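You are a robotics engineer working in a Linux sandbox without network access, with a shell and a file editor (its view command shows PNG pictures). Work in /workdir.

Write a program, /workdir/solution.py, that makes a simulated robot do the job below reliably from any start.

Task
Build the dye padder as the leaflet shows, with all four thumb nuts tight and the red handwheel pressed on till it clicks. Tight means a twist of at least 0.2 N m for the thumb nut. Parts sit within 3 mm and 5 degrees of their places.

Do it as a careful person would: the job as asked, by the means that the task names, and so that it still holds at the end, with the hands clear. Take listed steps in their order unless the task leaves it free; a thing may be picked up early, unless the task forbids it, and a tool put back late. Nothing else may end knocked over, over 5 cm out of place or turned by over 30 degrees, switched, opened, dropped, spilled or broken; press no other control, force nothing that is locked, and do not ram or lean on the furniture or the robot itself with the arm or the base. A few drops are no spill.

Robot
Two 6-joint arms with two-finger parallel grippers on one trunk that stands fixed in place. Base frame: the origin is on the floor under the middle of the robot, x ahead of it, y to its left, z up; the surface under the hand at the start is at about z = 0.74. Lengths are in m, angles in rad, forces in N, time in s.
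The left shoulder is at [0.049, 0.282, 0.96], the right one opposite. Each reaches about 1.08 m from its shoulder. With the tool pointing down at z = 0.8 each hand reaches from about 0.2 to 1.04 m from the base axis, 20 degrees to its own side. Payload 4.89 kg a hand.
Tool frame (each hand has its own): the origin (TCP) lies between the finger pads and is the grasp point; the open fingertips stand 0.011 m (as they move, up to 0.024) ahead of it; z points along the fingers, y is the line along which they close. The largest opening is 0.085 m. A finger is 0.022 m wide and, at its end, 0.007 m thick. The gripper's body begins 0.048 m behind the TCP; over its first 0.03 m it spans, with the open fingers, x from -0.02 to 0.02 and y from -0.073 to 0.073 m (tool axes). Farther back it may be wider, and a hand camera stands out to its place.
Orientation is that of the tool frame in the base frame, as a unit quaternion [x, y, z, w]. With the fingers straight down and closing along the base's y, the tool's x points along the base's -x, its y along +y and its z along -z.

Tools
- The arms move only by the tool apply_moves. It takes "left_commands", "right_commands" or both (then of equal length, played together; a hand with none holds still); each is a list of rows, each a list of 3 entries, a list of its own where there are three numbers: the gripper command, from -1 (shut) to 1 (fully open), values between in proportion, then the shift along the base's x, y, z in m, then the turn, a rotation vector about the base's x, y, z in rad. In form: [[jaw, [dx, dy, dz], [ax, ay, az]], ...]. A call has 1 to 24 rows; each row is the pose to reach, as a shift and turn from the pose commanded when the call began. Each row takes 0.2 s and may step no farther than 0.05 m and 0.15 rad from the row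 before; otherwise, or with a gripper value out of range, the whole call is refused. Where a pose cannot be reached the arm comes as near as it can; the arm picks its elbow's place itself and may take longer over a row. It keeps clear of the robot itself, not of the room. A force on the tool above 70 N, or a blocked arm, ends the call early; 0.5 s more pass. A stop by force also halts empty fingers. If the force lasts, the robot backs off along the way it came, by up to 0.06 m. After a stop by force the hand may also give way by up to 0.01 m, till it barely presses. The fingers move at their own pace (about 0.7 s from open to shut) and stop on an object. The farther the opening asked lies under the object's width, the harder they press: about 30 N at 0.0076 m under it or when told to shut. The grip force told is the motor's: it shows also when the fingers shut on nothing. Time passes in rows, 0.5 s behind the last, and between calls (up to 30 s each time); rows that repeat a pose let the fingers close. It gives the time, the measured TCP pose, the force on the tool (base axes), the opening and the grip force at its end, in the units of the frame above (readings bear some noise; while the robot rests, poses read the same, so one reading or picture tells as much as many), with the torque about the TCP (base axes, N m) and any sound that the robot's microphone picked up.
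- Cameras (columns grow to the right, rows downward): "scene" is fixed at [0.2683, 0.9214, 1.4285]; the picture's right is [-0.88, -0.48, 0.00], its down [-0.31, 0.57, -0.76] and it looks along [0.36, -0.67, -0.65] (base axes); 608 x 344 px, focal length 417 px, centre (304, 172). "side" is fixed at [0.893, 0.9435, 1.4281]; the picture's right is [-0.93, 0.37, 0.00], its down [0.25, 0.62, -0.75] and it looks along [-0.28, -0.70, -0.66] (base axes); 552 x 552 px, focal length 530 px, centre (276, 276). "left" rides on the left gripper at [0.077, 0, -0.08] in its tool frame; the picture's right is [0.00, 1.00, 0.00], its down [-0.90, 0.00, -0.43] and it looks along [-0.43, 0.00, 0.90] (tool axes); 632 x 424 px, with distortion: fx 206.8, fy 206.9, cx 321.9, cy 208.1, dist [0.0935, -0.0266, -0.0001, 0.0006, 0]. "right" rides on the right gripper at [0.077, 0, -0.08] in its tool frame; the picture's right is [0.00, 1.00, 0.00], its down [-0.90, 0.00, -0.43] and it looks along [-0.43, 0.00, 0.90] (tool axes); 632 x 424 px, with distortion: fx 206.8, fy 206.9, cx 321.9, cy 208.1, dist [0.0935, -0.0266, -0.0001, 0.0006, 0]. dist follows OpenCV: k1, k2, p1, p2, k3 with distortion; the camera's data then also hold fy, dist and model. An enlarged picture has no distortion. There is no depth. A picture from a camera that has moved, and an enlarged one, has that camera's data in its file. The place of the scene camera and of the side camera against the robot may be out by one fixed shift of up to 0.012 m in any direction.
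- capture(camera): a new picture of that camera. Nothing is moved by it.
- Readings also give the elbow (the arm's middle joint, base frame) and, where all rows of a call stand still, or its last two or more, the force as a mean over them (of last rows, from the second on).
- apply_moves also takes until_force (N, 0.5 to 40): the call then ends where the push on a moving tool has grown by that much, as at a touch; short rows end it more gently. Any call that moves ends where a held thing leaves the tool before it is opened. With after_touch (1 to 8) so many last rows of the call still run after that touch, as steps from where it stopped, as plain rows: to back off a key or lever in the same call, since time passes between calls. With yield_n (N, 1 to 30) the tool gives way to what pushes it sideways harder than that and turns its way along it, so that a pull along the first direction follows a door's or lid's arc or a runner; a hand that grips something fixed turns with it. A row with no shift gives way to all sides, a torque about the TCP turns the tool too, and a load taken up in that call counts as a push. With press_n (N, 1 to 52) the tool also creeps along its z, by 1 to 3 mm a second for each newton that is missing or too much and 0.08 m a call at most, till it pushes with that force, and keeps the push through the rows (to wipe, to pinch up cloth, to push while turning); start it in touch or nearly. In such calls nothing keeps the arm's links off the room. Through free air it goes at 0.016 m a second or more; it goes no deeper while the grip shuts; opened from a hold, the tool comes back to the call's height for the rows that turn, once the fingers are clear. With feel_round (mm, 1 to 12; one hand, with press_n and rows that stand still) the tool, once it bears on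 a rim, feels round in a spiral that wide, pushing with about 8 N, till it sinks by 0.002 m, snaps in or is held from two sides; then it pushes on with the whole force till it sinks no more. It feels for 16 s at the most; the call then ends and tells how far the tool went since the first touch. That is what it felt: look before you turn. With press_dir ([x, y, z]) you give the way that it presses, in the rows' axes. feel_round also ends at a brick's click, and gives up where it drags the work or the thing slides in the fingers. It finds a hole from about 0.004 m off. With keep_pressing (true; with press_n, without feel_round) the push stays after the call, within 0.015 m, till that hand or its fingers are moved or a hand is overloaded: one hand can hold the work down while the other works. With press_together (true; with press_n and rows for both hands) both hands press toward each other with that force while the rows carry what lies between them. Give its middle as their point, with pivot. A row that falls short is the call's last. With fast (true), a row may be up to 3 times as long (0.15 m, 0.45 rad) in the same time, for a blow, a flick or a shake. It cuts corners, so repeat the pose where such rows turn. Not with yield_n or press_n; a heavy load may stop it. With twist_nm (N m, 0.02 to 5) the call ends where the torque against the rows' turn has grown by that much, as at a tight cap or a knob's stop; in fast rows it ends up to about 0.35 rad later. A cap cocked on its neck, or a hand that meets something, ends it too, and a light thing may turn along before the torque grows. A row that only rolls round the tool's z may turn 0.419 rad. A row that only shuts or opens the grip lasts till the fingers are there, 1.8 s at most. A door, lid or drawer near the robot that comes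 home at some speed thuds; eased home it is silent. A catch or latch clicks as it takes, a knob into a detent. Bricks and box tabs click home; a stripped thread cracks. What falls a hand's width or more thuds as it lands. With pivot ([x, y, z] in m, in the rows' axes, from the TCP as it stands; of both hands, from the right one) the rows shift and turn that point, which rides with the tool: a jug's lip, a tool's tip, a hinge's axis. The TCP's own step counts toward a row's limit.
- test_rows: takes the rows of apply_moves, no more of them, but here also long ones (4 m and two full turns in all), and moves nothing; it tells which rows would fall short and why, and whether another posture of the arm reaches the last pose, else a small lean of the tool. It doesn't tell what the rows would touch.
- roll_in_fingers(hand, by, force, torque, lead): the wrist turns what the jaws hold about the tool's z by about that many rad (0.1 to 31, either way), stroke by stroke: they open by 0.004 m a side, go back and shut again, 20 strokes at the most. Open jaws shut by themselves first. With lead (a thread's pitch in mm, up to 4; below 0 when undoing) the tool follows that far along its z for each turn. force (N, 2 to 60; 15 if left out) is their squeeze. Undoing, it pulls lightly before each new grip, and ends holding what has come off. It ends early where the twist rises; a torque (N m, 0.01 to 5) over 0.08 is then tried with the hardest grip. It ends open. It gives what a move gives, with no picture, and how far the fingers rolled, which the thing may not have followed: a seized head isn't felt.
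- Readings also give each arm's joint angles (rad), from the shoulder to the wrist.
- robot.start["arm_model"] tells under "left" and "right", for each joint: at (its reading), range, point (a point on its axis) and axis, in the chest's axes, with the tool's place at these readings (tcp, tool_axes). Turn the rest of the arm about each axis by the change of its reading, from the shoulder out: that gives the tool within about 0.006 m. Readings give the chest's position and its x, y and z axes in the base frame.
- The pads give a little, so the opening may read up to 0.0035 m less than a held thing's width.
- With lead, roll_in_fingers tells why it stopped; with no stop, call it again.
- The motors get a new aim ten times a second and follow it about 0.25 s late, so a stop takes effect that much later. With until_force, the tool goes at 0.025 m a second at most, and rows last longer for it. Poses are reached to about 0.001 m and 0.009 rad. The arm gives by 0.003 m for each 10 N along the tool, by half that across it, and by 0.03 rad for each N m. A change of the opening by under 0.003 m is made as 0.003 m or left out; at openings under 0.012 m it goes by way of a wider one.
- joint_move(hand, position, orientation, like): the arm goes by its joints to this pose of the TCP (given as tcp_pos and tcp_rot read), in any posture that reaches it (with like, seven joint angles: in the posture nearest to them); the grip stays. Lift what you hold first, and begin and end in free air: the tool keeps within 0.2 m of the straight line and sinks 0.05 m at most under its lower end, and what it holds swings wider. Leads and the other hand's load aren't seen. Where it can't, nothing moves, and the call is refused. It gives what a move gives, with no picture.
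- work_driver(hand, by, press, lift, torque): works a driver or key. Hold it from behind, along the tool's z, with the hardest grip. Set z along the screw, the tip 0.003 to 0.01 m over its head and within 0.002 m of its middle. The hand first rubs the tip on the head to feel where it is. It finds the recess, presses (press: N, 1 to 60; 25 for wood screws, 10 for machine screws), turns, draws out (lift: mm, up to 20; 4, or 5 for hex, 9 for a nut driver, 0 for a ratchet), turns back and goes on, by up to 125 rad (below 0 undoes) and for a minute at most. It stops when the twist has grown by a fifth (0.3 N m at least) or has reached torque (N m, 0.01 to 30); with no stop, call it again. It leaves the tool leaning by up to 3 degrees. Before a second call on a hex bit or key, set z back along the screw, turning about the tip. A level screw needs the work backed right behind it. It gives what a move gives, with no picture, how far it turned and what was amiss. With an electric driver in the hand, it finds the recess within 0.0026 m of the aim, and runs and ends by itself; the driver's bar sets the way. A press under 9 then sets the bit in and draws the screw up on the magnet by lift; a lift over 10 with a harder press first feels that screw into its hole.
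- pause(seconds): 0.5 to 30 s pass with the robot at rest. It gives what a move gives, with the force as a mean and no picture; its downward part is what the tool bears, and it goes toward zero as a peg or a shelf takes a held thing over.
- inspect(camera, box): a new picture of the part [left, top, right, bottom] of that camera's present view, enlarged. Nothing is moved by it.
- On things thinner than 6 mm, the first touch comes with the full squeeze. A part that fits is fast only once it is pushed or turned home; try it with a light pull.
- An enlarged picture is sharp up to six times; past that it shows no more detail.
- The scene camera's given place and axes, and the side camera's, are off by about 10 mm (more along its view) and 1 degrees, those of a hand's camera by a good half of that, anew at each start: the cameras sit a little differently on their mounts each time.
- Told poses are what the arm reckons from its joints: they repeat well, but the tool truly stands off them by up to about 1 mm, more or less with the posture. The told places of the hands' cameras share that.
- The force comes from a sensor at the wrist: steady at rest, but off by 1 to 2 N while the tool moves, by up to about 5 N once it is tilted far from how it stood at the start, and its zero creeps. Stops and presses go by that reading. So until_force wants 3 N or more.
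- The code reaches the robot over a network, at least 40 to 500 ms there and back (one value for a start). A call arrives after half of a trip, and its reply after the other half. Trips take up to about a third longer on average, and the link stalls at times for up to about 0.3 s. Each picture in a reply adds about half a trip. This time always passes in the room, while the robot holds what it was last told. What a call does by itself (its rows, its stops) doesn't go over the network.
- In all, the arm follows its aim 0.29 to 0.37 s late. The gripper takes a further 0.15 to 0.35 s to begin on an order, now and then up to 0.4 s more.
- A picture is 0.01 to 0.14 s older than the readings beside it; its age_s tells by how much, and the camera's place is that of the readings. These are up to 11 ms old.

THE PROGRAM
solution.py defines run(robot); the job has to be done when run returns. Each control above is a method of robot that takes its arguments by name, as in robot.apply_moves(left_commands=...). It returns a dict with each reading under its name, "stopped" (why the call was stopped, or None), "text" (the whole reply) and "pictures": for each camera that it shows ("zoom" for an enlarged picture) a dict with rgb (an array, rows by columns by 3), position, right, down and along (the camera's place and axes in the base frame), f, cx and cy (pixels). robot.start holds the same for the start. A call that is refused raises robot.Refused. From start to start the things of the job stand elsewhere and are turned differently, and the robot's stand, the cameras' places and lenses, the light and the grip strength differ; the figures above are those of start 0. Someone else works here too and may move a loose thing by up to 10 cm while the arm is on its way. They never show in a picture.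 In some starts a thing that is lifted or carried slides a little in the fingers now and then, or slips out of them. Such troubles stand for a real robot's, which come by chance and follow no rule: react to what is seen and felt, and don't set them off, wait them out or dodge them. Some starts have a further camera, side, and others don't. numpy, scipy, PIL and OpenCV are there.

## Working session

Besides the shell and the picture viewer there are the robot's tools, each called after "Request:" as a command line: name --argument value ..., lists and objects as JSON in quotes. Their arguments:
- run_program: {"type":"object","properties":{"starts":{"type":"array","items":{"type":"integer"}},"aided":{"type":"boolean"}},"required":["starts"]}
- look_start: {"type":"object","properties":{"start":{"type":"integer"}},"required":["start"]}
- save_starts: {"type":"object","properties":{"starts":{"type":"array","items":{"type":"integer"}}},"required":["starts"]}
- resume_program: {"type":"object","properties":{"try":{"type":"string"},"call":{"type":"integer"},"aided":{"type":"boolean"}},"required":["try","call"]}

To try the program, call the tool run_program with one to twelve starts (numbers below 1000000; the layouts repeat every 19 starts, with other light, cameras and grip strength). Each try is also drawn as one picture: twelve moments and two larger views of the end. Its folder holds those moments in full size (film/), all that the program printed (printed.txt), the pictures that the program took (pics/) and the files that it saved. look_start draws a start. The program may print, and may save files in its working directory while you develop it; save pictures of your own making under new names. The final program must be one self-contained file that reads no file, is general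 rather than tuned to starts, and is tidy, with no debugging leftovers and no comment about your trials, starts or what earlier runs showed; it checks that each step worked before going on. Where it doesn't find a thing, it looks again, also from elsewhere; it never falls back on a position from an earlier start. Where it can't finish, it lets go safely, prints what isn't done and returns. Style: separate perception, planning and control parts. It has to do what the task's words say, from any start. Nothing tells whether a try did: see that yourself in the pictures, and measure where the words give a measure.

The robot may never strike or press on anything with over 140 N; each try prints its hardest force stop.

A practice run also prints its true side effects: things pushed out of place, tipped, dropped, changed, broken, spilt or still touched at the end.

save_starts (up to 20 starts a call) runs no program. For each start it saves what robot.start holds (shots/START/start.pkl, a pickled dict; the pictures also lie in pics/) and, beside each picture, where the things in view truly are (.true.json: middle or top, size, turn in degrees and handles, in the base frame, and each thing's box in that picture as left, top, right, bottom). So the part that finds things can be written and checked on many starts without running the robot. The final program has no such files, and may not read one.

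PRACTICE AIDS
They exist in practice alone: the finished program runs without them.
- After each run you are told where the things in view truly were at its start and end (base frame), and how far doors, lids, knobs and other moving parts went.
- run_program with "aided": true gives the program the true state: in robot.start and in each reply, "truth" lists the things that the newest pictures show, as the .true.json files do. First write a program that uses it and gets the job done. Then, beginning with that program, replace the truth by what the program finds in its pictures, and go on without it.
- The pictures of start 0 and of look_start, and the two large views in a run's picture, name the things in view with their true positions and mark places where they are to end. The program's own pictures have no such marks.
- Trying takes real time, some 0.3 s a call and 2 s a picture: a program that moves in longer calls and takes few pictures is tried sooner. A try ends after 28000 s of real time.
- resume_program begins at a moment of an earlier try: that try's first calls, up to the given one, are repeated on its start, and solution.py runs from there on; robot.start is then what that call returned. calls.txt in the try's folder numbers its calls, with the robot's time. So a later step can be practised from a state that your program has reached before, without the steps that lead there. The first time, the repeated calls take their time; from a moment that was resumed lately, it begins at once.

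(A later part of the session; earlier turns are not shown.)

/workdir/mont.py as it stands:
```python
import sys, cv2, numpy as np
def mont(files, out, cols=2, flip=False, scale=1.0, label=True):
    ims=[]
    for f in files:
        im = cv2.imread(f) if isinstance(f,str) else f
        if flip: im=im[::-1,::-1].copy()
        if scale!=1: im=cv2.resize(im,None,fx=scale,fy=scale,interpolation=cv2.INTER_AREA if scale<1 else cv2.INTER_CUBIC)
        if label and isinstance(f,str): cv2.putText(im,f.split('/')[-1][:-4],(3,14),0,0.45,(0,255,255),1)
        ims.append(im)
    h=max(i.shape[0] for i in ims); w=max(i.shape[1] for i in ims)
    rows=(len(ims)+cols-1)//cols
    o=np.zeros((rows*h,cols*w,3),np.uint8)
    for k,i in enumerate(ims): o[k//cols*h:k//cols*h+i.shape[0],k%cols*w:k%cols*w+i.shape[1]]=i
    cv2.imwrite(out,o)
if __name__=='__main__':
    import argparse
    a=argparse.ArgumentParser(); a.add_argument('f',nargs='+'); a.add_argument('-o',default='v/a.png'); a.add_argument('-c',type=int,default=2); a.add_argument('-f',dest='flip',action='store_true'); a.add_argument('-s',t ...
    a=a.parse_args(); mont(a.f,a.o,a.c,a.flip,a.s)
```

```bash
cd /workdir && cat src/38_find.py src/50_hand.py
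```

```text
# ---------------------------------------------------------------------------------------------
# Perception: finding things on the table
# ---------------------------------------------------------------------------------------------

MAP_CORNER, MAP_CELL, MAP_SHAPE = np.array([0.15, -0.6, TABLE_Z]), 2.5 * MM, (400, 620)
MAP_POINTS = MAP_CORNER + MAP_CELL * np.moveaxis(np.indices(MAP_SHAPE + (1,))[..., 0], 0, -1)
GOOD_SCORE = 0.5
LEAFLET_HEIGHT = 0.275


def map_cells(points):
    cells = np.rint((points[..., :2] - MAP_CORNER[:2]) / MAP_CELL).astype(int)
    return np.clip(cells[..., 0], 0, MAP_SHAPE[0] - 1), np.clip(cells[..., 1], 0, MAP_SHAPE[1] - 1)


def stereo_points(first, second):
    """Points on what two pictures show whose cameras stood side by side along y."""
    first, second = sorted((first, second), key=lambda p: p.eye[1])
    cell, shape = 1.25 * MM, (480, 760)
    corner = np.r_[first.eye[:2] - [0.15, 0.45], TABLE_Z]
    (a, a_seen), (b, b_seen) = (p.plan_view(p.rgb, corner, cell, shape) for p in (first, second))
    a, b = (np.clip(128 + 900 * grain(image, 0.7, 6), 0, 255).astype(np.uint8) for image in (a, b))
    matcher = cv2.StereoSGBM_create(-64, 240, 7, P1=400, P2=3200, disp12MaxDiff=1, preFilterCap=31, uniquenessRatio=12,
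                                    speckleWindowSize=60, speckleRange=1, mode=cv2.STEREO_SGBM_MODE_SGBM_3WAY)
    slip = matcher.compute(a, b) / 16
    i, j = np.nonzero((slip > -50) & a_seen)
    shared = b_seen[i, np.clip(np.rint(j - slip[i, j]).astype(int), 0, shape[1] - 1)]
    i, j = i[shared], j[shared]
    ground = corner + cell * np.c_[i, j, 0 * i]
    rise = slip[i, j] * cell / (second.eye[1] - first.eye[1] + slip[i, j] * cell)
    return ground + (first.eye - ground) * rise[:, None]


def height_map(pairs):
    """The height of each map cell that at least two pairs of pictures agree on; zero where they do not."""
    layers = np.zeros((len(pairs),) + MAP_SHAPE, np.float32)
    for layer, pair in zip(layers, pairs):
        points = stereo_points(*pair)
        np.maximum.at(layer, map_cells(points), points[:, 2])
    layers = -np.sort(-layers, axis=0)
    return np.take_along_axis(layers, np.maximum((layers > 0).sum(0) // 2, 1)[None], axis=0)[0]


def best_views(pictures, point, count=6):
    """A few of the pictures that show the point, from ways as different as can be."""
    pictures = [p for p in pictures if p.covers(p.project(point), 10)]
    sights = np.reshape([unit(p.eye - point) for p in pictures], (-1, 3))
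    chosen = list(np.argsort(-sights[:, 2])[:1])
    while len(chosen) < min(count, len(pictures)):
        chosen.append(np.argmin((sights @ sights[chosen].T).max(1) - 0.1 * sights[:, 2]))
    return [pictures[n] for n in dict.fromkeys(chosen)]


def colour_votes(pictures, shares, corner, shape):
    """For each map cell from corner on: the part of the pictures showing it that have the colour there."""
    total, count = np.zeros(shape, np.float32), np.zeros(shape, np.float32)
    for picture, share in zip(pictures, shares):
        values, seen = picture.plan_view(share, corner, MAP_CELL, shape)
        total += values * seen
        count += seen
    return total / np.maximum(count, 2)


def guesses(kind, votes, corner, screens):
    """For each way that the kind can lie: its best pose in a block of votes, and how well that fills them."""
    lines = kind.shape.lines[kind.shape.convex & kind.shape.is_coloured(kind.shape.lines[:, 0])]
    lines = lines[::max(1, len(lines) // 70)]
    outward = unit(lines[:, 1] + lines[:, 2])
    probes = np.r_[lines[:, 0] - 2.5 * MM * outward, lines[:, 0] + 3.5 * MM * outward]
    sign = np.repeat([1.0, -1.0], len(lines)) / len(lines)
    pad = int(kind.shape.radius / MAP_CELL) + 4
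    padded = np.pad(votes, pad)
    strides = np.array(padded.strides) // padded.itemsize
    found = []
    for rest in kind.rests:
        height = -(kind.shape.hull @ rest[2]).min()
        solid = ndimage.uniform_filter(votes[:, :, int(height / MAP_CELL):][:, :, :4].max(2), 5)
        depth = ndimage.distance_transform_edt(solid > 0.5)
        spots = np.argwhere((depth > 0) & (depth >= min(0.7 * depth.max(), depth.max() - 1)))
        spots = spots[::max(1, len(spots) // 150)]
        if not len(spots):
            continue
        floor = floor_at(corner + MAP_CELL * np.r_[spots.mean(0), 0], screens)[2] - TABLE_Z
        cells = np.c_[spots, np.full(len(spots), round((floor + height) / MAP_CELL))]
        upright = kind.is_round and abs(rest[2, 2]) > 0.99
        options = []
        for yaw in np.linspace(0, 2 * np.pi, 1 if upright else max(12, int(kind.shape.radius / MM)), endpoint=False):
            turn = rot(yaw * EZ) @ rest
            offsets = np.rint(probes @ turn.T / MAP_CELL).astype(int) @ strides
            fill = padded.ravel()[((cells + pad) @ strides)[:, None] + offsets] @ sign
            options.append((fill.max(), Thing(kind, pose(corner + MAP_CELL * cells[fill.argmax()], turn))))
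        found.append(max(options, key=lambda option: option[0]))
    return found


def both_ways(thing):
    """The thing as it is and, unless that looks the same, turned half round the vertical."""
    turned = Thing(thing.kind, nudged(thing.pose, np.r_[0, 0, 0, np.pi * EZ]))
    return [thing] if turned.misfit(thing.pose)[1] < 0.3 else [thing, turned]


def is_possible(thing, others):
    """Whether the thing rests near the table, in full view, without reaching into it or into another thing."""
    points = thing.hull()
    if not TABLE_Z - 4 * MM < points[:, 2].min() < TABLE_Z + 30 * MM or thing.seen < 0.35:
        return False
    return all(thing.gap(other, 0) > -3.5 * MM for other in others)


def explain_blob(kinds, votes, corner, pictures, screens):
    """The things that make up one patch of colour, taken out of its votes one after the other."""
    points = corner + MAP_CELL * np.moveaxis(np.indices(votes.shape), 0, -1)
    found = []
    for _ in range(5):
        area = np.sum(votes.max(2) > 0.5) * MAP_CELL ** 2
        options = [option for kind in kinds if area > np.prod(np.sort(kind.shape.half)[::2])
                   for option in guesses(kind, votes, corner, screens)]
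        enough = max([0.15] + [0.6 * fill for fill, _ in options])
        fits = [fit(way, best_views(pictures, way.position), screens + found)
                for fill, guess in options if fill > enough for way in both_ways(guess)]
        fits = [thing for thing in fits if thing.score > GOOD_SCORE and is_possible(thing, screens + found)]
        if not fits:
            break
        found.append(max(fits, key=lambda thing: thing.score + 3 * thing.kind.shape.radius))
        shape = found[-1].kind.shape
        inside = np.abs(apply(inverse(found[-1].pose), points) - shape.middle)
        taken = np.all(inside < shape.half + 3 * MM + 0.1 * shape.radius, axis=-1)
        votes = votes * ~taken.any(2, keepdims=True)
    return found


def find_coloured(kinds, pictures, region, screens):
    """Things of the given kinds, all of one colour, within a region of the map."""
    shares = [p.colour_share(kinds[0].colour) for p in pictures]
    seeds = np.max([colour_votes(pictures, shares, MAP_CORNER + up * MM * EZ, MAP_SHAPE) for up in (12, 30)], axis=0)
    labels, _ = ndimage.label(ndimage.binary_dilation(ndimage.binary_opening((seeds > 0.6) & region), iterations=3))
    found = []
    for number, window in enumerate(ndimage.find_objects(labels), 1):
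        inside, corner = labels[window] == number, MAP_POINTS[window][0, 0]
        near = [n for n, p in enumerate(pictures) if p.covers(p.project(MAP_POINTS[window][::4, ::4])).any()]
        votes = np.stack([colour_votes([pictures[n] for n in near], [shares[n] for n in near],
                                       corner + up * MAP_CELL * EZ, inside.shape) for up in range(38)], axis=2)
        found += explain_blob(kinds, ramp(votes, 0.4, 0.9) * inside[..., None], corner, pictures, screens + found)
    return found


def edge_field(pictures, height):
    """For each map cell at that height: the strength of its edge, with twice the edge's angle as its phase."""
    total, count = np.zeros(MAP_SHAPE + (2,), np.float32), np.zeros(MAP_SHAPE, np.float32)
    for picture in pictures:
        covered = np.argwhere(picture.covers(picture.project(MAP_POINTS[::8, ::8] + height * EZ))) * 8
        if len(covered) < 50:
            continue
        window = tuple(slice(low, high) for low, high in zip(covered.min(0), covered.max(0)))
        rows, columns = count[window].shape
        grey = np.log(cv2.cvtColor(picture.rgb, cv2.COLOR_RGB2GRAY).astype(np.float32) + 20)
        view, seen = picture.plan_view(grey, MAP_POINTS[window][0, 0] + [-MAP_CELL / 4, -MAP_CELL / 4, height],
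                                       MAP_CELL / 2, (2 * rows, 2 * columns))
        x, y = cv2.Sobel(view, -1, 0, 1, scale=0.25), cv2.Sobel(view, -1, 1, 0, scale=0.25)
        field = np.dstack([x * x - y * y, 2 * x * y]) / (x * x + y * y + 0.06 ** 2)[..., None]
        total[window] += cv2.resize(field, (columns, rows), interpolation=cv2.INTER_AREA) * seen[::2, ::2, None]
        count[window] += seen[::2, ::2]
    return cv2.GaussianBlur(total / np.maximum(count, 2)[..., None], (0, 0), 0.7).view(np.complex64)[..., 0]


def floor_at(spot, things):
    """The point over a spot of the table on which something would lie there."""
    column = np.r_[spot[:2], TABLE_Z] + np.arange(0, 0.02, 0.5 * MM)[:, None] * EZ
    solid = [n for thing in things for n in np.flatnonzero(thing.distance(column) < 0.1 * MM)]
    return column[max(solid, default=0)]


def edge_pattern(kind):
    """Where a level thing has edges, seen from above: places, the ways across them, and their weights."""
    if kind.is_round:
        radius, _, half = kind.shape.half
        along, aside = np.meshgrid(np.arange(-half - 0.02, half + 0.02, MAP_CELL), np.arange(-5, 6) * radius / 2)
        weights = np.where((np.abs(along) < half) & (np.abs(aside) < 1.6 * radius), 1.0, -0.7)
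        return np.c_[along.ravel(), aside.ravel(), 0 * along.ravel()], np.full(along.size, np.pi / 2), weights.ravel()
    points, across, _ = kind.shape.outline(10 * EZ)
    low = np.abs(points[:, 2] - np.median(points[:, 2])) < 7 * MM
    return points[low], heading(across[low].T), np.ones(low.sum())


def find_by_edges(kind, height, pictures, region, screens, tries):
    """Things of a kind without a colour of its own that lie level, with their outline that high over the table."""
    points, angles, weights = edge_pattern(kind)
    spectrum = fft.fft2(edge_field(pictures, height) * (region & ~known_edges(screens)))
    best, best_yaw = np.zeros(MAP_SHAPE, np.float32), np.zeros(MAP_SHAPE)
    for yaw in np.arange(0, np.pi if len(kind.alike) > 1 else 2 * np.pi, 3 * MM / kind.shape.radius):
        cells = np.rint(points @ rot(yaw * EZ).T / MAP_CELL).astype(int)
        template = np.zeros(MAP_SHAPE, np.complex64)
        np.add.at(template, (cells[:, 0], cells[:, 1]), weights * np.exp(2j * (angles + yaw)))
        likeness = fft.ifft2(spectrum * fft.fft2(template).conj()).real
        best_yaw[likeness > best] = yaw
        best = np.maximum(best, likeness)
    best *= region
    peaks = np.argwhere((best == ndimage.maximum_filter(best, 7)) & (best > 0.3 * best.max()))
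    fits = []
    for i, j in sorted(peaks.tolist(), key=lambda cell: -best[tuple(cell)])[:tries]:
        place = floor_at(MAP_POINTS[i, j], screens) - (kind.shape.hull @ kind.rests[0][2]).min() * EZ
        guess, views = Thing(kind, pose(place, rot(best_yaw[i, j] * EZ) @ kind.rests[0])), best_views(pictures, place, 8)
        fits += [(best[i, j], fit(way, views, screens, (5, 3, 2), kind.leeway)) for way in both_ways(guess)]
    found = []
    for _, thing in sorted(fits, key=lambda pair: -pair[0] * pair[1].score):
        if thing.score > 0.8 * GOOD_SCORE and is_possible(thing, screens + found):
            found.append(thing)
    return found


def find_leaflet(heights):
    """The heights of the leaflet's board and of the room behind it; zero elsewhere."""
    tall = heights > TABLE_Z + 0.055
    labels, count = ndimage.label(ndimage.binary_closing(tall, iterations=2))
    widths = [window[1].stop - window[1].start for window in ndimage.find_objects(labels)]
    if not count or max(widths) * MAP_CELL < 0.25:
        return np.zeros(MAP_SHAPE)
    board = tall & (labels == 1 + np.argmax(widths))
    x, y, z = *MAP_POINTS[board][:, :2].T, heights[board] - TABLE_Z
    plane = least_squares(lambda c: c[0] + c[1] * y + c[2] * z - x, [x.min(), 0, 0.5], loss="cauchy", f_scale=2 * MM)
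    left, right = np.percentile(y[np.abs(plane.fun) < 3 * MM], [99.5, 0.5])
    rise = (MAP_POINTS[..., 0] - plane.x[0] - plane.x[1] * MAP_POINTS[..., 1]) / plane.x[2]
    behind = (rise > 0) & (np.abs(MAP_POINTS[..., 1] - (left + right) / 2) < (left - right) / 2 + 5 * MM)
    return behind * (TABLE_Z + np.minimum(rise, LEAFLET_HEIGHT))


def table_top(heights):
    """The map cells that the table covers."""
    labels, _ = ndimage.label(ndimage.binary_opening(np.abs(heights - TABLE_Z) < 4 * MM, iterations=2))
    sizes = np.bincount(labels.ravel())
    bare = (labels > 0) & (sizes[labels] * MAP_CELL ** 2 > 0.02)
    if not bare.any():
        raise Trouble("the table is not to be seen")
    outline = cv2.convexHull(cv2.findNonZero(bare.astype(np.uint8)))
    return ~within(cv2.fillConvexPoly(np.zeros(MAP_SHAPE, np.uint8), outline, 1) == 0, 12 * MM)


def find_parts(kinds, pictures, region, known):
    """The parts of those kinds that lie in the region, beside the known things."""
    found = []
    for colour in dict.fromkeys(kind.colour for kind in kinds if kind.colour):
        found += find_coloured([kind for kind in PARTS if kind.colour == colour], pictures, region, known + found)
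    if BAR in kinds:
        found += find_by_edges(BAR, 0.012, pictures, region, known + found, 6)[:1]
    return sorted(found, key=lambda thing: -thing.score)


def within(cells, margin):
    return cv2.distanceTransform((cells == 0).astype(np.uint8), cv2.DIST_L2, 5) * MAP_CELL <= margin


def footprint(things, margin=0.0):
    """The map cells under the things."""
    covered = np.zeros(MAP_SHAPE, np.uint8)
    for thing in things:
        cells = np.column_stack(map_cells(thing.hull())[::-1]).astype(np.int32)
        cv2.fillConvexPoly(covered, cv2.convexHull(cells), 1)
    return within(covered, margin)


def known_edges(things):
    """The map cells whose edges the things account for."""
    covered = footprint([thing for thing in things if thing.kind.colour and thing.kind is not TROUGH])
    for thing in things:
        covered[map_cells(thing.hull())] = True
    return within(covered, 7 * MM)


# ---------------------------------------------------------------------------------------------
# Control: one hand
# ---------------------------------------------------------------------------------------------

ROWS_PER_CALL = 24


class Hand:
    """An arm with its gripper and camera. tool is where it stands; held is a thing with its pose in the tool's frame."""

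    def __init__(self, robot, name):
        self.robot, self.name, self.side = robot, name, SIDES[name]
        self.lens = robot.start["pictures"][name]
        self.mount, self.white = CAMERA_MOUNT, np.ones(3)
        self.jaw, self.held, self.bias, self.heard = 1.0, None, np.zeros(3), ""
        self.note(robot.start)
        self.tool = self.reading

    def note(self, reply):
        self.reading = pose(reply[self.name + "_tcp_pos"] + self.bias,
                            Rotation.from_quat(reply[self.name + "_tcp_rot"]).as_matrix())
        self.opening = float(np.clip(reply[self.name + "_gripper_width"], 0, FULL_OPENING))
        self.force = np.array(reply[self.name + "_ft_force"])
        self.heard += reply["text"]
        return reply

    def carried(self):
        return Thing(self.held.kind, self.tool @ self.held.pose)

    def play(self, tools, **options):
        """One call of the robot's moves. Returns why it was stopped, if it was."""
        rows = [[self.jaw, step[:3].tolist(), step[3:].tolist()] for step in (difference(self.tool, T) for T in tools)]
        stopped = self.note(self.robot.apply_moves(**{self.name + "_commands": rows}, **options))["stopped"] or ""
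        start, self.tool = self.tool, self.reading
        if "as was asked" in stopped:
            way = unit((tools[-1] - start)[:3, 3])
            self.tool = shifted(start, way * ((self.reading - start)[:3, 3] @ way))
        if self.held and (self.opening < 1.5 * MM or "left the tool" in stopped):
            name, self.held = self.held.kind.name, None
            raise Trouble(f"the {name} slipped out of the fingers")
        return stopped

    def follow(self, tools, **options):
        """Moves through tool poses. Tells whether a touch stopped the tool on the way."""
        for first in range(0, len(tools), ROWS_PER_CALL):
            part = tools[first:first + ROWS_PER_CALL]
            stopped = self.play(part, **options)
            off = difference(self.reading, part[-1])
            if stopped and options:
                return True
            if stopped or np.linalg.norm(off[:3]) > 0.012 or np.linalg.norm(off[3:]) > 0.1:
                raise Trouble(f"the {self.name} arm was held up: {stopped or 'it fell short'}")
            self.tool = part[-1]
        return False

    def feel_round(self, way, radius):
        """Bears lightly along way and feels round till what is held sinks in."""
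        self.play([self.tool] * 2, press_n=8, feel_round=radius / MM, press_dir=way.tolist())

    def move(self, *corners, step=0.045):
        tools = [self.tool]
        for corner in corners:
            tools += between(self.side, tools[-1], corner, step) + [corner]
        self.follow(tools[1:])

    def feel(self, goal, step, force=5.0):
        """Moves straight towards the goal in steps of that length. Tells whether it touched something."""
        return self.follow(between(self.side, self.tool, goal, step), until_force=force)

    def set_jaws(self, opening):
        jaw = float(np.clip(2 * opening / FULL_OPENING - 1, -1, 1))
        if jaw != self.jaw:
            self.jaw = jaw
            self.follow([self.tool])

    def release(self, opening):
        self.held = None
        self.set_jaws(opening)

    def screw(self, turn, torque):
        """Turns what lies between the jaws onto its thread. Returns the reply's text; the jaws end open."""
        self.held = None
        reply = self.note(self.robot.roll_in_fingers(hand=self.name, by=turn, force=15, torque=torque, lead=1.25))
        self.tool, self.jaw = self.reading, 2 * self.opening / FULL_OPENING - 1
        return reply["text"]

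    def inspect(self, box):
        data = self.robot.inspect(camera=self.name, box=[int(edge) for edge in box])["pictures"]["zoom"]
        picture = Picture(data, self.mount, self.white, self.opening)
        self.bias += 0.3 * (picture.tool[:3, 3] - self.reading[:3, 3])
        self.tool = self.reading = picture.tool
        return picture

    def look(self, points, margin):
        """A picture that is enlarged to just show the points and that much around them."""
        seen = apply(inverse(self.tool @ self.mount), points)
        depth = np.maximum(seen[:, 2:], 0.03)
        flat = np.concatenate([(seen[:, :2] + way * margin) / depth for way in (-1, 1)])
        square, (first, second, *_) = np.minimum(dot(flat, flat), 2.5)[:, None], self.lens["dist"]
        pixels = flat * (1 + first * square + second * square ** 2) * self.lens["f"] + [self.lens["cx"], self.lens["cy"]]
        size = np.array(self.lens["rgb"].shape[1::-1])
        low, high = np.clip([pixels.min(0), pixels.max(0)], 0, size)
        half = size / 2 * max(((high - low) / size).max(), 1 / 6)
        middle = np.clip((low + high) / 2, half, size - half)
        return self.inspect(np.r_[middle - half, middle + half])
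```

```bash
cd /workdir && cat src/40_paths.py src/42_grasps.py src/44_drag.py
```

```text
# ---------------------------------------------------------------------------------------------
# Planning: paths and views
# ---------------------------------------------------------------------------------------------

TRAVEL_MARGIN = 0.018


def drawn_back(tool, distance):
    return shifted(tool, -distance * tool[:3, 2])


def between(side, start, goal, step, turn=0.135):
    """Tool poses on the straight way to the goal; the wrist rolls the way round that its range allows."""
    ends = []
    for tool in (start, goal):
        arm, (lean, yaw) = Arm(side, tool), lean_and_yaw(tool)
        ends.append(np.r_[tool[:3, 3], lean, arm.heading + arm.roll + wrap(yaw - arm.heading - arm.roll)])
    way = ends[1] - ends[0]
    count = int(max(np.linalg.norm(way[:3]) / step, (np.linalg.norm(way[3:6]) + abs(way[6])) / turn)) + 1
    return [tool_pose(row[:3], row[6], row[3:6]) for row in np.linspace(*ends, count + 1)[1:]]


def tool_gaps(scene, tool, opening, held, enough):
    """The distances from the gripper and from what it holds to everything else."""
    yield from scene.gaps(gripper(tool, opening), enough)
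    if held:
        yield from scene.gaps(Thing(held.kind, tool @ held.pose), enough)


def plan_travel(scene, side, start, goal, opening, held):
    """Corners of a clear path: straight if that will do, else over the things and, if need be, nearer the robot."""
    margins = [min(tool_gaps(scene, end, opening, held, TRAVEL_MARGIN)) - 2 * MM for end in (start, goal)]

    def is_clear(first, second, margin):
        return all(scene.suits(Arm(side, tool)) and all(gap >= margin for gap in tool_gaps(scene, tool, opening, held, TRAVEL_MARGIN))
                   for tool in between(side, first, second, 0.02))

    def over(end, height, inward):
        return shifted(end, max(height - end[2, 3], 0) * EZ + inward * unit((arm_root(side) - end[:3, 3]) * [1, 1, 0]))

    if is_clear(start, goal, TRAVEL_MARGIN - 3 * MM):
        return [goal]
    for margin in (TRAVEL_MARGIN - 3 * MM, max(min(margins), 3 * MM)):
        for height in np.arange(max(start[2, 3], goal[2, 3]), 1.15, 0.03):
            corners = [next((top for top in (over(end, height, inward) for inward in (0, 0.05, 0.12))
                             if is_clear(end, top, min(least, margin))), None) for end, least in zip((start, goal), margins)]
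            if all(corner is not None for corner in corners) and is_clear(*corners, margin):
                return corners + [goal]
    raise Trouble("there is no clear way for the arm")


def plan_views(scene, side, thing, held=None):
    """Up to three tool poses from which the hand's camera sees a thing from near by and from different sides."""
    middle, best = apply(thing.pose, thing.kind.shape.middle), []
    distance = 0.15 + 0.8 * np.linalg.norm(thing.kind.shape.half)
    for farther, turn, lean in itertools.product((0, 0.04, 0.1), (0, 0.5, -0.5, 1, -1), (0, 0.35)):
        yaw = Arm(side, tool_pose(middle)).heading + turn
        axes = tool_pose((0, 0, 0), yaw, -lean * level(yaw + np.pi / 2))[:3, :3]
        tools = [pose(middle - axes @ ((distance + farther) * unit(sight) + CAMERA_MOUNT[:3, 3]), axes)
                 for sight in ((-0.1, -0.45, 1), (-0.5, 0, 1), (-0.1, 0.45, 1))]
        tools = [tool for tool in tools if scene.suits(Arm(side, tool))
                 and min(tool_gaps(scene, tool, FULL_OPENING, held, TRAVEL_MARGIN)) >= TRAVEL_MARGIN]
        best = max(best, tools, key=len)
        if len(best) == 3:
            break
    return best


# ---------------------------------------------------------------------------------------------
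# Planning: grasps
# ---------------------------------------------------------------------------------------------

SLACK, TIGHT, STEEPEST_LEAN = 4 * MM, 1 * MM, np.radians(62)


class Grasp(NamedTuple):
    """The tool's pose in a part's frame, and the part's width there."""
    tool: np.ndarray
    width: float
    cost: float

    @property
    def opening(self):
        return min(max(self.width + 2 * SLACK, 0.014), FULL_OPENING)


class Transfer(NamedTuple):
    """How a hand takes a part and the pose in which it sets it down."""
    cost: float
    side: int
    grasp: Grasp
    pick: np.ndarray
    goal: np.ndarray


@functools.cache
def grasps_of(kind):
    """All grasps of a kind; those cost least whose pads bear widely, deeply and near the part's middle."""
    grasps = []
    for face, axis in kind.pinches:
        centre, half, closing = face[:3], face[3:6], np.eye(3)[axis]
        spots = half * list(itertools.product(*[[0] if k == axis else spread(2 * half[k], MM) for k in range(3)]))
        for angle in np.arange(24) * np.pi / 12:
            approach = rot(angle * closing) @ np.roll(closing, 1)
            across = np.cross(closing, approach)
            for offset in (0, -0.012, 0.012) if (spots @ across).max() > 0.025 else (0,):
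                under = spots[np.abs(spots @ across - offset) < 9 * MM]
                depths = under @ approach - (under @ approach).min()
                for bite in np.array([6, 8, 10, 13, 17, 22, 28]) * MM:
                    bearing = under[depths < bite - 2 * MM]
                    cost = (2 * MM / np.sqrt(bearing.var(0).sum()) + 2 * MM / bite + 10 * abs(offset)
                            + 5 * np.linalg.norm(bearing.mean(0)))
                    tcp = centre + offset * across + ((under @ approach).min() + bite - tip_ahead(2 * half[axis])) * approach
                    grasps += [Grasp(pose(tcp, np.c_[way * across, way * closing, approach]), 2 * half[axis], cost)
                               for way in ((1,) if kind.is_round else (1, -1))]
                    if bite > depths.max() + 9 * MM:
                        break
    return grasps


def same_poses(kind, place):
    """The poses in which a part looks as it does in that one."""
    poses = place @ kind.alike
    if not kind.is_round:
        return poses
    return np.array([T @ pose(axes=rot((heading(T[2]) + step * np.pi / 12) * EZ)) for T in poses for step in range(24)])


def hold_cost(scene, side, tool, grasp, way, without, tight=TIGHT):
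    """The cost of holding a part at a tool pose and of moving it along way from there; infinite if it can't be done."""
    arms = [Arm(side, end) for end in (tool, drawn_back(tool, 0.04), shifted(tool, way))]
    if not all(scene.suits(arm) and arm.span < 0.795 for arm in arms):
        return np.inf
    least = SLACK
    bodies = ([(gripper(drawn_back(tool, back), grasp.opening), None) for back in (0, 0.012, 0.04)]
              + [(gripper(shifted(tool, up * unit(way)), grasp.width), without) for up in (0, 0.012, 0.03)])
    for gap in (gap for body, other in bodies for gap in scene.gaps(body, SLACK, other)):
        if gap < tight:
            return np.inf
        least = min(least, gap)
    return 100 * (SLACK - least) + 0.03 * abs(arms[0].roll) + 3 * max(arms[2].span - 0.72, 0)


def plan_transfer(scene, side, part, goals, way, steepest=STEEPEST_LEAN):
    """The cheapest way for one hand to bring a part to one of the goal poses, coming from along way; or None."""
    grasps = grasps_of(part.kind)
    approaches = np.array([grasp.tool[:3, 2] for grasp in grasps])
    ends = [(same_poses(part.kind, part.pose), 0.04 * EZ, part), (np.array(goals), way, None)]
    leans = [np.arccos(np.clip(-approaches @ poses[:, 2, :3].T, -1, 1)) for poses, *_ in ends]
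    leans = [np.where(leans[0] < STEEPEST_LEAN, 0.6 * leans[0], np.inf), np.where(leans[1] < steepest, leans[1], np.inf)]
    bounds = leans[0].min(1) + leans[1].min(1) + [grasp.cost for grasp in grasps]
    best = Transfer(np.inf, side, None, None, None)
    for n in np.argsort(bounds):
        if bounds[n] >= best.cost:
            break
        total, chosen = bounds[n], []
        for (poses, leaving, without), lean in zip(ends, leans):
            extra, place = best.cost - total, None
            for k in np.argsort(lean[n], kind="stable"):
                if lean[n, k] == np.inf or lean[n, k] - lean[n].min() >= extra:
                    break
                cost = lean[n, k] - lean[n].min() + hold_cost(scene, side, poses[k] @ grasps[n].tool, grasps[n], leaving, without)
                if cost < extra:
                    extra, place = cost, poses[k]
            if place is None:
                break
            total, chosen = total + extra, chosen + [place]
        else:
            best = Transfer(total, side, grasps[n], chosen[0] @ grasps[n].tool, chosen[1])
    return best if best.grasp else None


def entry(scene, seat):
    """The shift from a seat to where its part is clear of the posts, or of the shaft."""
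    if seat.kind is WHEEL:
        return 0.024 * scene.base.pose[:3, 0]
    return (TABLE_Z + (POST_TOP + 6) * MM - scene.seated(seat).hull()[:, 2].min()) * EZ


def plan_mounting(scene, side, part, seat):
    """A transfer of a part to its seat. A nut is held square, so that the wrist can turn it."""
    goals = same_poses(part.kind, scene.seated(seat).pose)
    return plan_transfer(scene, side, part, goals, entry(scene, seat), 0.05 if part.kind is NUT else STEEPEST_LEAN)


def can_insert(scene, side, held, width, seat, goal):
    """Whether a part can be brought to the goal in its seat as it now lies in the fingers."""
    grasp = Grasp(inverse(held.pose), width, 0)
    return hold_cost(scene, side, goal @ grasp.tool, grasp, entry(scene, seat), None, -MM) < np.inf


def resting_places(scene, part, seat):
    """Poses for a part on a free spot that both hands reach, for each way it can lie; those most like its seat first."""
    reach = np.max([np.linalg.norm(MAP_POINTS[..., :2] - arm_root(side)[:2], axis=-1) for side in (-1, 1)], axis=0)
    room = np.minimum(scene.room(scene.things(part)), scene.room(scene.padder()) - 0.02)
    worth = np.minimum(room, 0.1) - np.maximum(reach - 0.8, 0) - np.maximum(0.34 - MAP_POINTS[..., 0], 0) - 0.02 * reach
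    spot, kind = MAP_POINTS[np.unravel_index(worth.argmax(), MAP_SHAPE)], part.kind
    ups = same_poses(kind, seat.pose)[:, 2, :3]
    for rest in sorted(kind.rests, key=lambda rest: -(ups @ rest[2]).max()):
        place = spot - (kind.shape.hull @ rest[2]).min() * EZ
        yaws = [0] if kind.is_round and abs(rest[2, 2]) > 0.99 else np.arange(12) * np.pi / 6
        yield [T for yaw in yaws for T in same_poses(kind, pose(place, rot(yaw * EZ) @ rest))[::2 if kind.is_round else 1]]


def plan_turning(scene, side, part, seat):
    """A transfer to a free spot, where the part lies as nearly as can be as it will in its seat; or None."""
    transfers = (plan_transfer(scene, side, part, goals, 0.04 * EZ) for goals in resting_places(scene, part, seat))
    return next((transfer for transfer in transfers if transfer), None)


def plan_laying_down(scene, side, held, width, seat):
    """A pose on a free spot for a part that is in the hand already; or None."""
    grasp = Grasp(inverse(held.pose), width, 0)
    for goals in resting_places(scene, held, seat):
        for goal in sorted(goals, key=lambda goal: (goal @ grasp.tool)[2, 2]):
            if hold_cost(scene, side, goal @ grasp.tool, grasp, 0.04 * EZ, None) < np.inf:
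                return goal
    return None


# ---------------------------------------------------------------------------------------------
# Planning: drawing the base to where both hands reach it
# ---------------------------------------------------------------------------------------------

HITCH = 0.147
POST_SPOTS = np.array(POSTS) @ [MM, 1j * MM]
PLATE_RIM = BASE.shape.hull[BASE.shape.hull[:, 2] < MM][::3, :2] @ [1, 1j]


def cells_of(spots):
    return map_cells(np.stack([spots.real, spots.imag], axis=-1))


def trail(middle, turn, post, ends, steps):
    """How the base follows a post that is drawn straight to each of ends. Places and turns are complex numbers."""
    start = middle + turn * post
    ahead, path = np.full(ends.shape, turn * post / abs(post)), []
    for step in range(1, steps + 1):
        ahead = HITCH * ahead + (ends - start) / steps
        ahead /= np.abs(ahead)
        turns = ahead * abs(post) / post
        path.append((start + (ends - start) * step / steps - turns * post, turns))


def site_cost(room, middles, turns):
    """How badly the base stands for the work; zero where all is well."""
    posts = middles[..., None] + turns[..., None] * POST_SPOTS
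    reach = np.max([np.abs(posts - arm_root(side)[:2] @ [1, 1j]).max(-1) for side in (-1, 1)], axis=0)
    clear = room[cells_of(middles[..., None] + turns[..., None] * PLATE_RIM)].min(-1)
    return (10 * np.maximum(reach - 0.8, 0) + 10 * np.maximum(0.03 - clear, 0)
            + 10 * np.maximum(0.31 - posts.real.min(-1), 0))


def pulls(room, middle, turn):
    """The pulls that keep the base clear of all else, best first: cost, post, its end, the base's place and turn."""
    grid = np.arange(-0.4, 0.41, 0.02)
    shifts = (grid[:, None] + 1j * grid).ravel()
    margin = min(0.012, room[cells_of(middle + turn * PLATE_RIM)].min() - MM)
    options = []
    for post in POST_SPOTS:
        ends = middle + turn * post + shifts[(np.abs(np.angle(shifts / (turn * post))) < 1.9) & (np.abs(shifts) > 0.03)]
        middles, turns = trail(middle, turn, post, ends, 20).transpose(1, 0, 2)
        clear = room[cells_of(middles[..., None] + turns[..., None] * PLATE_RIM)].min((0, 2))
        costs = (site_cost(room, middles[-1], turns[-1]) + 0.2 * np.abs(ends - middle - turn * post)
                 + 3 * np.maximum(0.03 - clear, 0))
        options += [(costs[n], post, ends[n], middles[-1, n], turns[-1, n]) for n in np.flatnonzero(clear >= margin)]
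    return sorted(options, key=lambda option: option[0])


def plan_pull(scene):
    """A hand's side and its tool poses for drawing the base to a better place; None if it stands well enough."""
    room, base = scene.room(scene.things(scene.base)), scene.base.pose
    middle, turn = base[:2, 3] @ [1, 1j], base[:2, 0] @ [1, 1j]
    now = site_cost(room, np.array(middle), np.array(turn))
    if now < 0.25:
        return None
    for cost, post, end, *_ in pulls(room, middle, turn)[:200]:
        if cost > now - 0.05:
            break
        steps = int(abs(end - middle - turn * post) / 0.01) + 1
        path = [(middle, turn)] + list(trail(middle, turn, post, np.array([end]), steps)[..., 0])
        for side, yaw in itertools.product((1, -1), (0, np.pi)):
            grip = tool_pose((post.real, post.imag, (POST_TOP - 32) * MM), yaw)
            tools = [pose((m.real, m.imag, TABLE_Z), rot(np.angle(t) * EZ)) @ grip for m, t in path]
            if (all(scene.suits(Arm(side, tool)) for tool in tools + [drawn_back(tools[0], 0.08), drawn_back(tools[-1], 0.08)])
                    and all(min(scene.gaps(gripper(tool, 0.024), SLACK, scene.base)) >= SLACK for tool in tools[::3])):
                return side, tools
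    return None
```

```bash
cd /workdir && ls runs/019_start5 && tail -60 runs/019_start5/trace.txt | cut -c1-330; cat lib.py; cat tr.sh; cat t20.py
```

```text
calls.txt
ck469.pkl
film
film.png
pics
pics.pkl
printed.txt
solution.py
trace.txt
443 apply_moves right 7 [] t=713.7 real 2.3 F[0.2, 0.6, 0.4] M[-0.09, 0.04, 0.0] w0.0853 g0.1 p[0.6044, -0.0944, 0.8435]  
444 inspect right 0 [] t=None real 1.3 FNone MNone wNone gNone pNone  
445 apply_moves right 4 [] t=715.5 real 2.1 F[0.5, 0.1, -0.1] M[0.0, 0.08, -0.02] w0.0853 g0.1 p[0.5567, -0.18, 0.8407]  
446 inspect right 0 [] t=None real 1.2 FNone MNone wNone gNone pNone  
447 apply_moves right 4 [] t=717.2 real 1.6 F[-0.4, 0.1, -0.2] M[-0.04, -0.06, -0.01] w0.0853 g0.1 p[0.6348, -0.2403, 0.8429]  
448 inspect right 0 [] t=None real 1.1 FNone MNone wNone gNone pNone  
449 apply_moves right 1 [] t=719.0 real 1.7 F[-0.2, 0.5, 0.3] M[-0.09, -0.03, 0.0] w0.0632 g0.1 p[0.6349, -0.2401, 0.843]  
450 apply_moves right 23 [] t=724.4 real 5.3 F[1.6, -1.9, 2.8] M[0.49, 0.08, -0.06] w0.0632 g0.1 p[0.5623, -0.1474, 0.7917]  
451 apply_moves right 14 ['until_force'] t=728.1 real 3.3 F[1.9, -1.4, 2.7] M[0.43, 0.12, -0.11] w0.0632 g0.0 p[0.5609, -0.179, 0.7667]  
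452 apply_moves right 1 [] t=730.3 real 2.6 F[1.7, -2.0, 2.8] M[0.49, 0.08, -0.1] w0.0549 g40.7 p[0.5609, -0.1787, 0.7668]  
453 apply_moves right 6 [] t=732.3 real 2.8 F[2.0, -2.3, 1.5] M[0.41, 0.1, -0.13] w0.0549 g40.7 p[0.5606, -0.1791, 0.8063]  
454 apply_moves right 18 [] t=736.8 real 6.6 F[0.1, -0.1, 0.2] M[0.02, 0.0, 0.01] w0.0549 g41.0 p[0.3327, 0.0746, 0.7953]  
455 inspect right 0 [] t=None real 1.3 FNone MNone wNone gNone pNone  
  <genexpr> handwheel 0.70 seen 0.96 moved [ 0.5 -0.1  0.2 -0.   0.   0.2]
  <genexpr> handwheel 0.79 seen 0.96 moved [ 0.6 -0.3  0.6 -1.3  1.4  6.2]
456 inspect right 0 [] t=None real 1.4 FNone MNone wNone gNone pNone  
  refit_base base 0.00 seen 0.00 moved [0. 0. 0. 0. 0. 0.]
457 apply_moves right 14 [] t=740.8 real 5.2 F[-0.2, 0.0, -0.4] M[0.01, -0.05, -0.01] w0.0542 g39.9 p[0.3907, 0.3086, 0.9722]  
458 inspect right 0 [] t=None real 1.8 FNone MNone wNone gNone pNone  
459 apply_moves right 5 [] t=742.8 real 2.7 F[0.5, 0.7, -0.4] M[-0.11, 0.07, -0.02] w0.0542 g40.1 p[0.408, 0.1642, 0.9698]  
460 inspect right 0 [] t=None real 1.5 FNone MNone wNone gNone pNone  
461 apply_moves right 5 [] t=744.7 real 2.5 F[-0.2, 0.2, -0.3] M[-0.04, -0.03, -0.01] w0.0542 g40.0 p[0.5525, 0.1617, 0.9725]  
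462 inspect right 0 [] t=None real 1.4 FNone MNone wNone gNone pNone  
  refit_base base 0.69 seen 0.39 moved [-0.5 -0.3 -0.5 -0.   0.1  1.5]
463 apply_moves right 14 [] t=748.7 real 5.8 F[-0.4, -0.2, 0.4] M[0.02, -0.06, 0.0] w0.0542 g40.0 p[0.332, 0.074, 0.7944]  
464 inspect right 0 [] t=None real 1.2 FNone MNone wNone gNone pNone  
  <genexpr> handwheel 0.59 seen 0.89 moved [ 0.4 -0.1  0.2  0.4 -0.4 -1.2]
  <genexpr> handwheel 0.77 seen 0.89 moved [ 0.  -0.6  1.5 -0.6  0.7 -6.3]
465 apply_moves right 2 [] t=750.1 real 2.1 F[-0.2, 0.1, 0.3] M[-0.03, -0.05, 0.0] w0.0542 g39.9 p[0.3363, 0.0794, 0.7928]  
466 apply_moves right 2 [] t=751.3 real 1.9 F[-0.4, 0.0, -0.3] M[-0.01, -0.08, -0.01] w0.0542 g40.0 p[0.3396, 0.0813, 0.7935]  
467 apply_moves right 8 ['until_force'] t=753.6 real 3.6 F[-0.2, -0.4, -0.1] M[0.04, -0.04, 0.0] w0.0542 g39.0 p[0.3469, 0.0887, 0.7928]  
468 apply_moves right 7 ['until_force'] t=755.8 real 5.8 F[-0.5, -0.5, -1.2] M[0.01, 0.0, -0.01] w0.0542 g39.7 p[0.3549, 0.0952, 0.7936]  
469 inspect right 0 [] t=None real 1.5 FNone MNone wNone gNone pNone  
  <genexpr> handwheel 0.78 seen 0.89 moved [ 0.2 -0.2 -0.  -2.4  2.6 -0.1]
  <genexpr> handwheel 0.78 seen 0.89 moved [  0.5   0.1  -0.5 -10.5  11.4   1.7]
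CHECKPOINT 469 wheel on filled 10
470 apply_moves right 2 [] t=757.1 real 4.2 F[0.4, -1.1, -0.4] M[0.04, -0.07, -0.03] w0.0542 g39.8 p[0.3555, 0.0966, 0.7931]  
471 apply_moves right 2 [] t=758.3 real 3.9 F[-3.3, -3.0, 0.4] M[-0.03, 0.02, -0.03] w0.0542 g39.4 p[0.356, 0.0968, 0.7931]  
472 apply_moves right 2 [] t=759.4 real 4.4 F[-4.7, -4.2, 1.0] M[-0.07, 0.03, -0.03] w0.0542 g40.0 p[0.3562, 0.0968, 0.7931]  
473 apply_moves right 2 [] t=760.6 real 4.3 F[-7.9, -9.2, 3.0] M[-0.12, 0.03, -0.04] w0.0542 g39.7 p[0.3565, 0.0972, 0.7931]  
474 apply_moves right 2 [] t=761.8 real 3.5 F[-10.6, -12.0, 3.6] M[-0.07, 0.03, -0.05] w0.0542 g39.4 p[0.3566, 0.0975, 0.793]  
475 apply_moves right 2 [] t=762.9 real 3.9 F[-11.4, -12.2, 4.7] M[-0.28, 0.16, -0.13] w0.0542 g39.7 p[0.3574, 0.0977, 0.7932] {'heard': 'snap'} 
476 apply_moves right 2 [] t=764.1 real 3.9 F[-16.4, -17.2, 6.3] M[-0.07, 0.02, -0.09] w0.0542 g39.5 p[0.3575, 0.0978, 0.7933]  
477 apply_moves right 2 [] t=765.2 real 4.2 F[-18.1, -17.5, 5.6] M[-0.17, 0.04, -0.14] w0.0542 g39.8 p[0.3575, 0.0977, 0.7933]  
478 apply_moves right 2 [] t=766.4 real 4.3 F[-21.0, -22.1, 6.6] M[-0.1, -0.06, -0.1] w0.0542 g39.5 p[0.3578, 0.0986, 0.7935]  
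479 apply_moves right 2 [] t=767.6 real 4.0 F[-20.1, -22.0, 6.6] M[-0.12, 0.01, -0.1] w0.0542 g39.5 p[0.3586, 0.0995, 0.7932]  
480 inspect right 0 [] t=None real 1.5 FNone MNone wNone gNone pNone  
  <genexpr> handwheel 0.26 seen 0.88 moved [ 0.2 -0.2  0.  -0.9  1.   0. ]
  <genexpr> handwheel 0.36 seen 0.94 moved [ -0.8  -0.7  -1.  -89.5  97.3  -3.7]
481 inspect right 0 [] t=None real 1.8 FNone MNone wNone gNone pNone  
482 apply_moves right 1 [] t=770.0 real 5.7 F[-0.3, 0.1, 0.3] M[-0.02, -0.05, 0.0] w0.0629 g0.1 p[0.3593, 0.0996, 0.7934]  
483 apply_moves right 3 [] t=771.4 real 1.4 F[0.4, 0.6, 0.4] M[-0.08, 0.05, -0.01] w0.0629 g0.1 p[0.3484, 0.0887, 0.7932]  
484 apply_moves right 1 [] t=772.9 real 1.7 F[0.4, 0.3, 0.4] M[-0.05, 0.05, -0.01] w0.0853 g0.0 p[0.3484, 0.0887, 0.7933]  
485 apply_moves right 10 [] t=775.8 real 3.1 F[0.4, 0.0, 0.1] M[-0.01, 0.04, -0.02] w0.0853 g0.0 p[0.3415, 0.2126, 0.91]  
486 inspect right 0 [] t=None real 1.3 FNone MNone wNone gNone pNone  
487 apply_moves right 4 [] t=777.6 real 1.7 F[0.3, 0.8, -0.2] M[-0.13, 0.03, 0.0] w0.0853 g0.1 p[0.3476, 0.0856, 0.9066]  
488 inspect right 0 [] t=None real 1.2 FNone MNone wNone gNone pNone  
489 apply_moves right 4 [] t=779.3 real 1.7 F[-0.5, 0.1, 0.2] M[-0.03, -0.08, -0.01] w0.0853 g0.0 p[0.4681, 0.0818, 0.9108]  
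490 inspect right 0 [] t=None real 1.1 FNone MNone wNone gNone pNone  
import glob, time, pickle, json, sys
from mont import mont
import numpy as np, cv2
def _load(g, upto='99'):
    for f in sorted(glob.glob('/workdir/src/[0-9]*.py')):
        if f.split('/')[-1][:2] <= upto: exec(compile(open(f).read(), f, 'exec'), g)
_load(globals())
np.set_printoptions(precision=2, suppress=True, linewidth=200)
def loadlog(d):
    L = pickle.load(open(d + '/log.pkl', 'rb'))
    for p in L: p['rgb'] = cv2.imdecode(p['rgb'], 1)
    return L
def truth(s):
    return json.load(open(f'/workdir/shots/{s % 19}/pics/000_scene.true.json'))['things']
def pictures(run, s, tag=None, cal=None):
    L = loadlog(f'/workdir/runs/{run}_start{s}'); cal = cal or pickle.load(open(f'/workdir/cal{run}.pkl', 'rb')); out = []
    white = {h: np.median([np.median(p['rgb'].reshape(-1, 3), 0) for p in L if p['tag'] == 'cal' and p['hand'] == h], 0) for h in ('left', 'right')}
    for p in L:
        if tag is None or p['tag'] == tag:
            M = cal[s, p['hand']]
            if M.shape != (4, 4): M = CAMERA_MOUNT @ pose(M[:3], rot(M[3:6]))
            q = Picture(p, M, white[p['hand']], p['width']); q.tag = p['tag']; q.hand = p['hand']; out.append(q)
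    return out
def overlay(p, things, screens=(), k=2, crop=True, gamma=0.8, pad=12):
    im = cv2.resize(np.clip(255 * (p.rgb[:, :, ::-1] / 255.) ** gamma, 0, 255).astype(np.uint8), None, fx=k, fy=k, interpolation=cv2.INTER_CUBIC); U = []
    for t in things:
        X, _, b, _ = visible_outline(p, t, screens); u = (p.project(X) + .5) * k - .5; U.append(u)
        for (x, y), bb in zip(u, b): cv2.circle(im, (int(x * 8), int(y * 8)), 8, (255, 0, 255) if bb else (255, 255, 0), -1, cv2.LINE_AA, 3)
    U = np.concatenate(U) if U else []
    if crop and len(U):
        lo = np.maximum(U.min(0) - pad * k, 0).astype(int); hi = (U.max(0) + pad * k).astype(int); im = im[lo[1]:hi[1], lo[0]:hi[0]]
    return im.copy()
def tile(ims, out, W=1600, H=None):
    if H: ims = [cv2.resize(i, None, fx=H / i.shape[0], fy=H / i.shape[0], interpolation=cv2.INTER_AREA if H < i.shape[0] else cv2.INTER_CUBIC) for i in ims]
    rows = [[]]
    for i in ims:
        i = i[:, :W]
        if sum(j.shape[1] + 2 for j in rows[-1]) + i.shape[1] > W: rows.append([])
        rows[-1].append(i)
    rows = [r for r in rows if r]
    o = np.zeros((sum(max(i.shape[0] for i in r) + 2 for r in rows), max(sum(i.shape[1] + 2 for i in r) for r in rows), 3), np.uint8); y = 0
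    for r in rows:
        x = 0
        for i in r: o[y:y + i.shape[0], x:x + i.shape[1]] = i; x += i.shape[1] + 2
        y += max(i.shape[0] for i in r) + 2
    cv2.imwrite(out, o)
def label(im, text):
    cv2.putText(im, text, (2, 11), 0, .42, (0, 0, 0), 3); cv2.putText(im, text, (2, 11), 0, .42, (0, 255, 255), 1); return im
KINDS={k.name:k for k in PARTS+[BASE,TRAY,PEG_TRAY,SADDLE_TRAY]}
def save_scene(sc,f):
    enc=lambda t:(t.kind.name,t.pose,t.score)
    pickle.dump(dict(table=sc.table,ground=sc.ground.astype(np.float32),base=enc(sc.base),trays=[enc(t) for t in sc.trays],loose=[enc(t) for t in sc.loose],n=len(sc.filled)),open(f,'wb'))
def load_scene(f):
    d=pickle.load(open(f,'rb')); sc=Scene()
    def dec(e): t=Thing(KINDS[e[0]],e[1]); t.score=e[2]; return t
    sc.table=d['table']; sc.ground=d['ground']; sc.high_ground=highest_around(sc.ground,.05); sc.base=dec(d['base']); sc.trays=[dec(e) for e in d['trays']]; sc.loose=[dec(e) for e in d['loose']]; sc.filled=LEAFLET[:d['n']]
    return sc
def dec(e):
    if not e: return None
    t=Thing(KINDS[e[0]],e[1]); t.score=e[2]; return t
def runpics(run, want=None):
    f=open(f'/workdir/runs/{run}/pics.pkl','rb'); out=[]
    while True:
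        try: d=pickle.load(f)
        except Exception: return out
        if want and not want(d): continue
        d['rgb']=cv2.imdecode(d['rgb'],1); p=Picture(d,d['mount'],d['white'],d['width'])
        p.tags,p.hand,p.call,p.held=d['tags'],d['hand'],d['call'],dec(d['held']); sc=p.scene=Scene(); s=d['scene']
        sc.base=dec(s['base']); sc.trays=[dec(e) for e in s['trays']]; sc.loose=[dec(e) for e in s['loose']]; sc.filled=LEAFLET[:s['n']]
        p.carried=p.held and Thing(p.held.kind,p.tool@p.held.pose); out.append(p)
def load_ck(run, n):
    f=f'/workdir/runs/{run}/ck{n}.pkl'; d=pickle.load(open(f,'rb')); return load_scene(f), d['hands']
def show(T): return f"{T[:3,3]} lean {np.degrees(lean_and_yaw(T)[0][:2])} yaw {np.degrees(lean_and_yaw(T)[1]):.0f}"
#!/bin/bash
# tr.sh RUN FROM TO : compact trace
awk -v a=$2 -v b=$3 '/^[0-9]+ /{n=$1} n>=a && n<=b' runs/$1/trace.txt | grep -v " inspect " | sed -e 's/apply_moves //; s/real [0-9.]* //; s/\[\] //; s/'"\['until_force'\]"'/uf/; s/, /,/g' | cut -c1-${4:-170}
from lib import *
run=sys.argv[1]; calls=list(map(int,sys.argv[2:]))
P=runpics(run,lambda d: d['call'] in calls)
ims=[]
for p in P:
    sc=p.scene
    th=[p.carried] if p.held else []
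    if p.held: th=[fit(p.carried,[p],(),(4,2,1),IN_HAND,p.tool[:3,:3])]
    ims.append(label(overlay(p,th+sc.things(),sc.things()*0,k=1,crop=False),f'{p.call} {p.tags[2]}'))
    print(p.call,p.tool[:3,3],np.degrees(lean_and_yaw(p.tool)[0]),p.opening, p.held and inverse(p.held.pose)[:3,3]*1000)
tile(ims,'v/a.png',1900)
```

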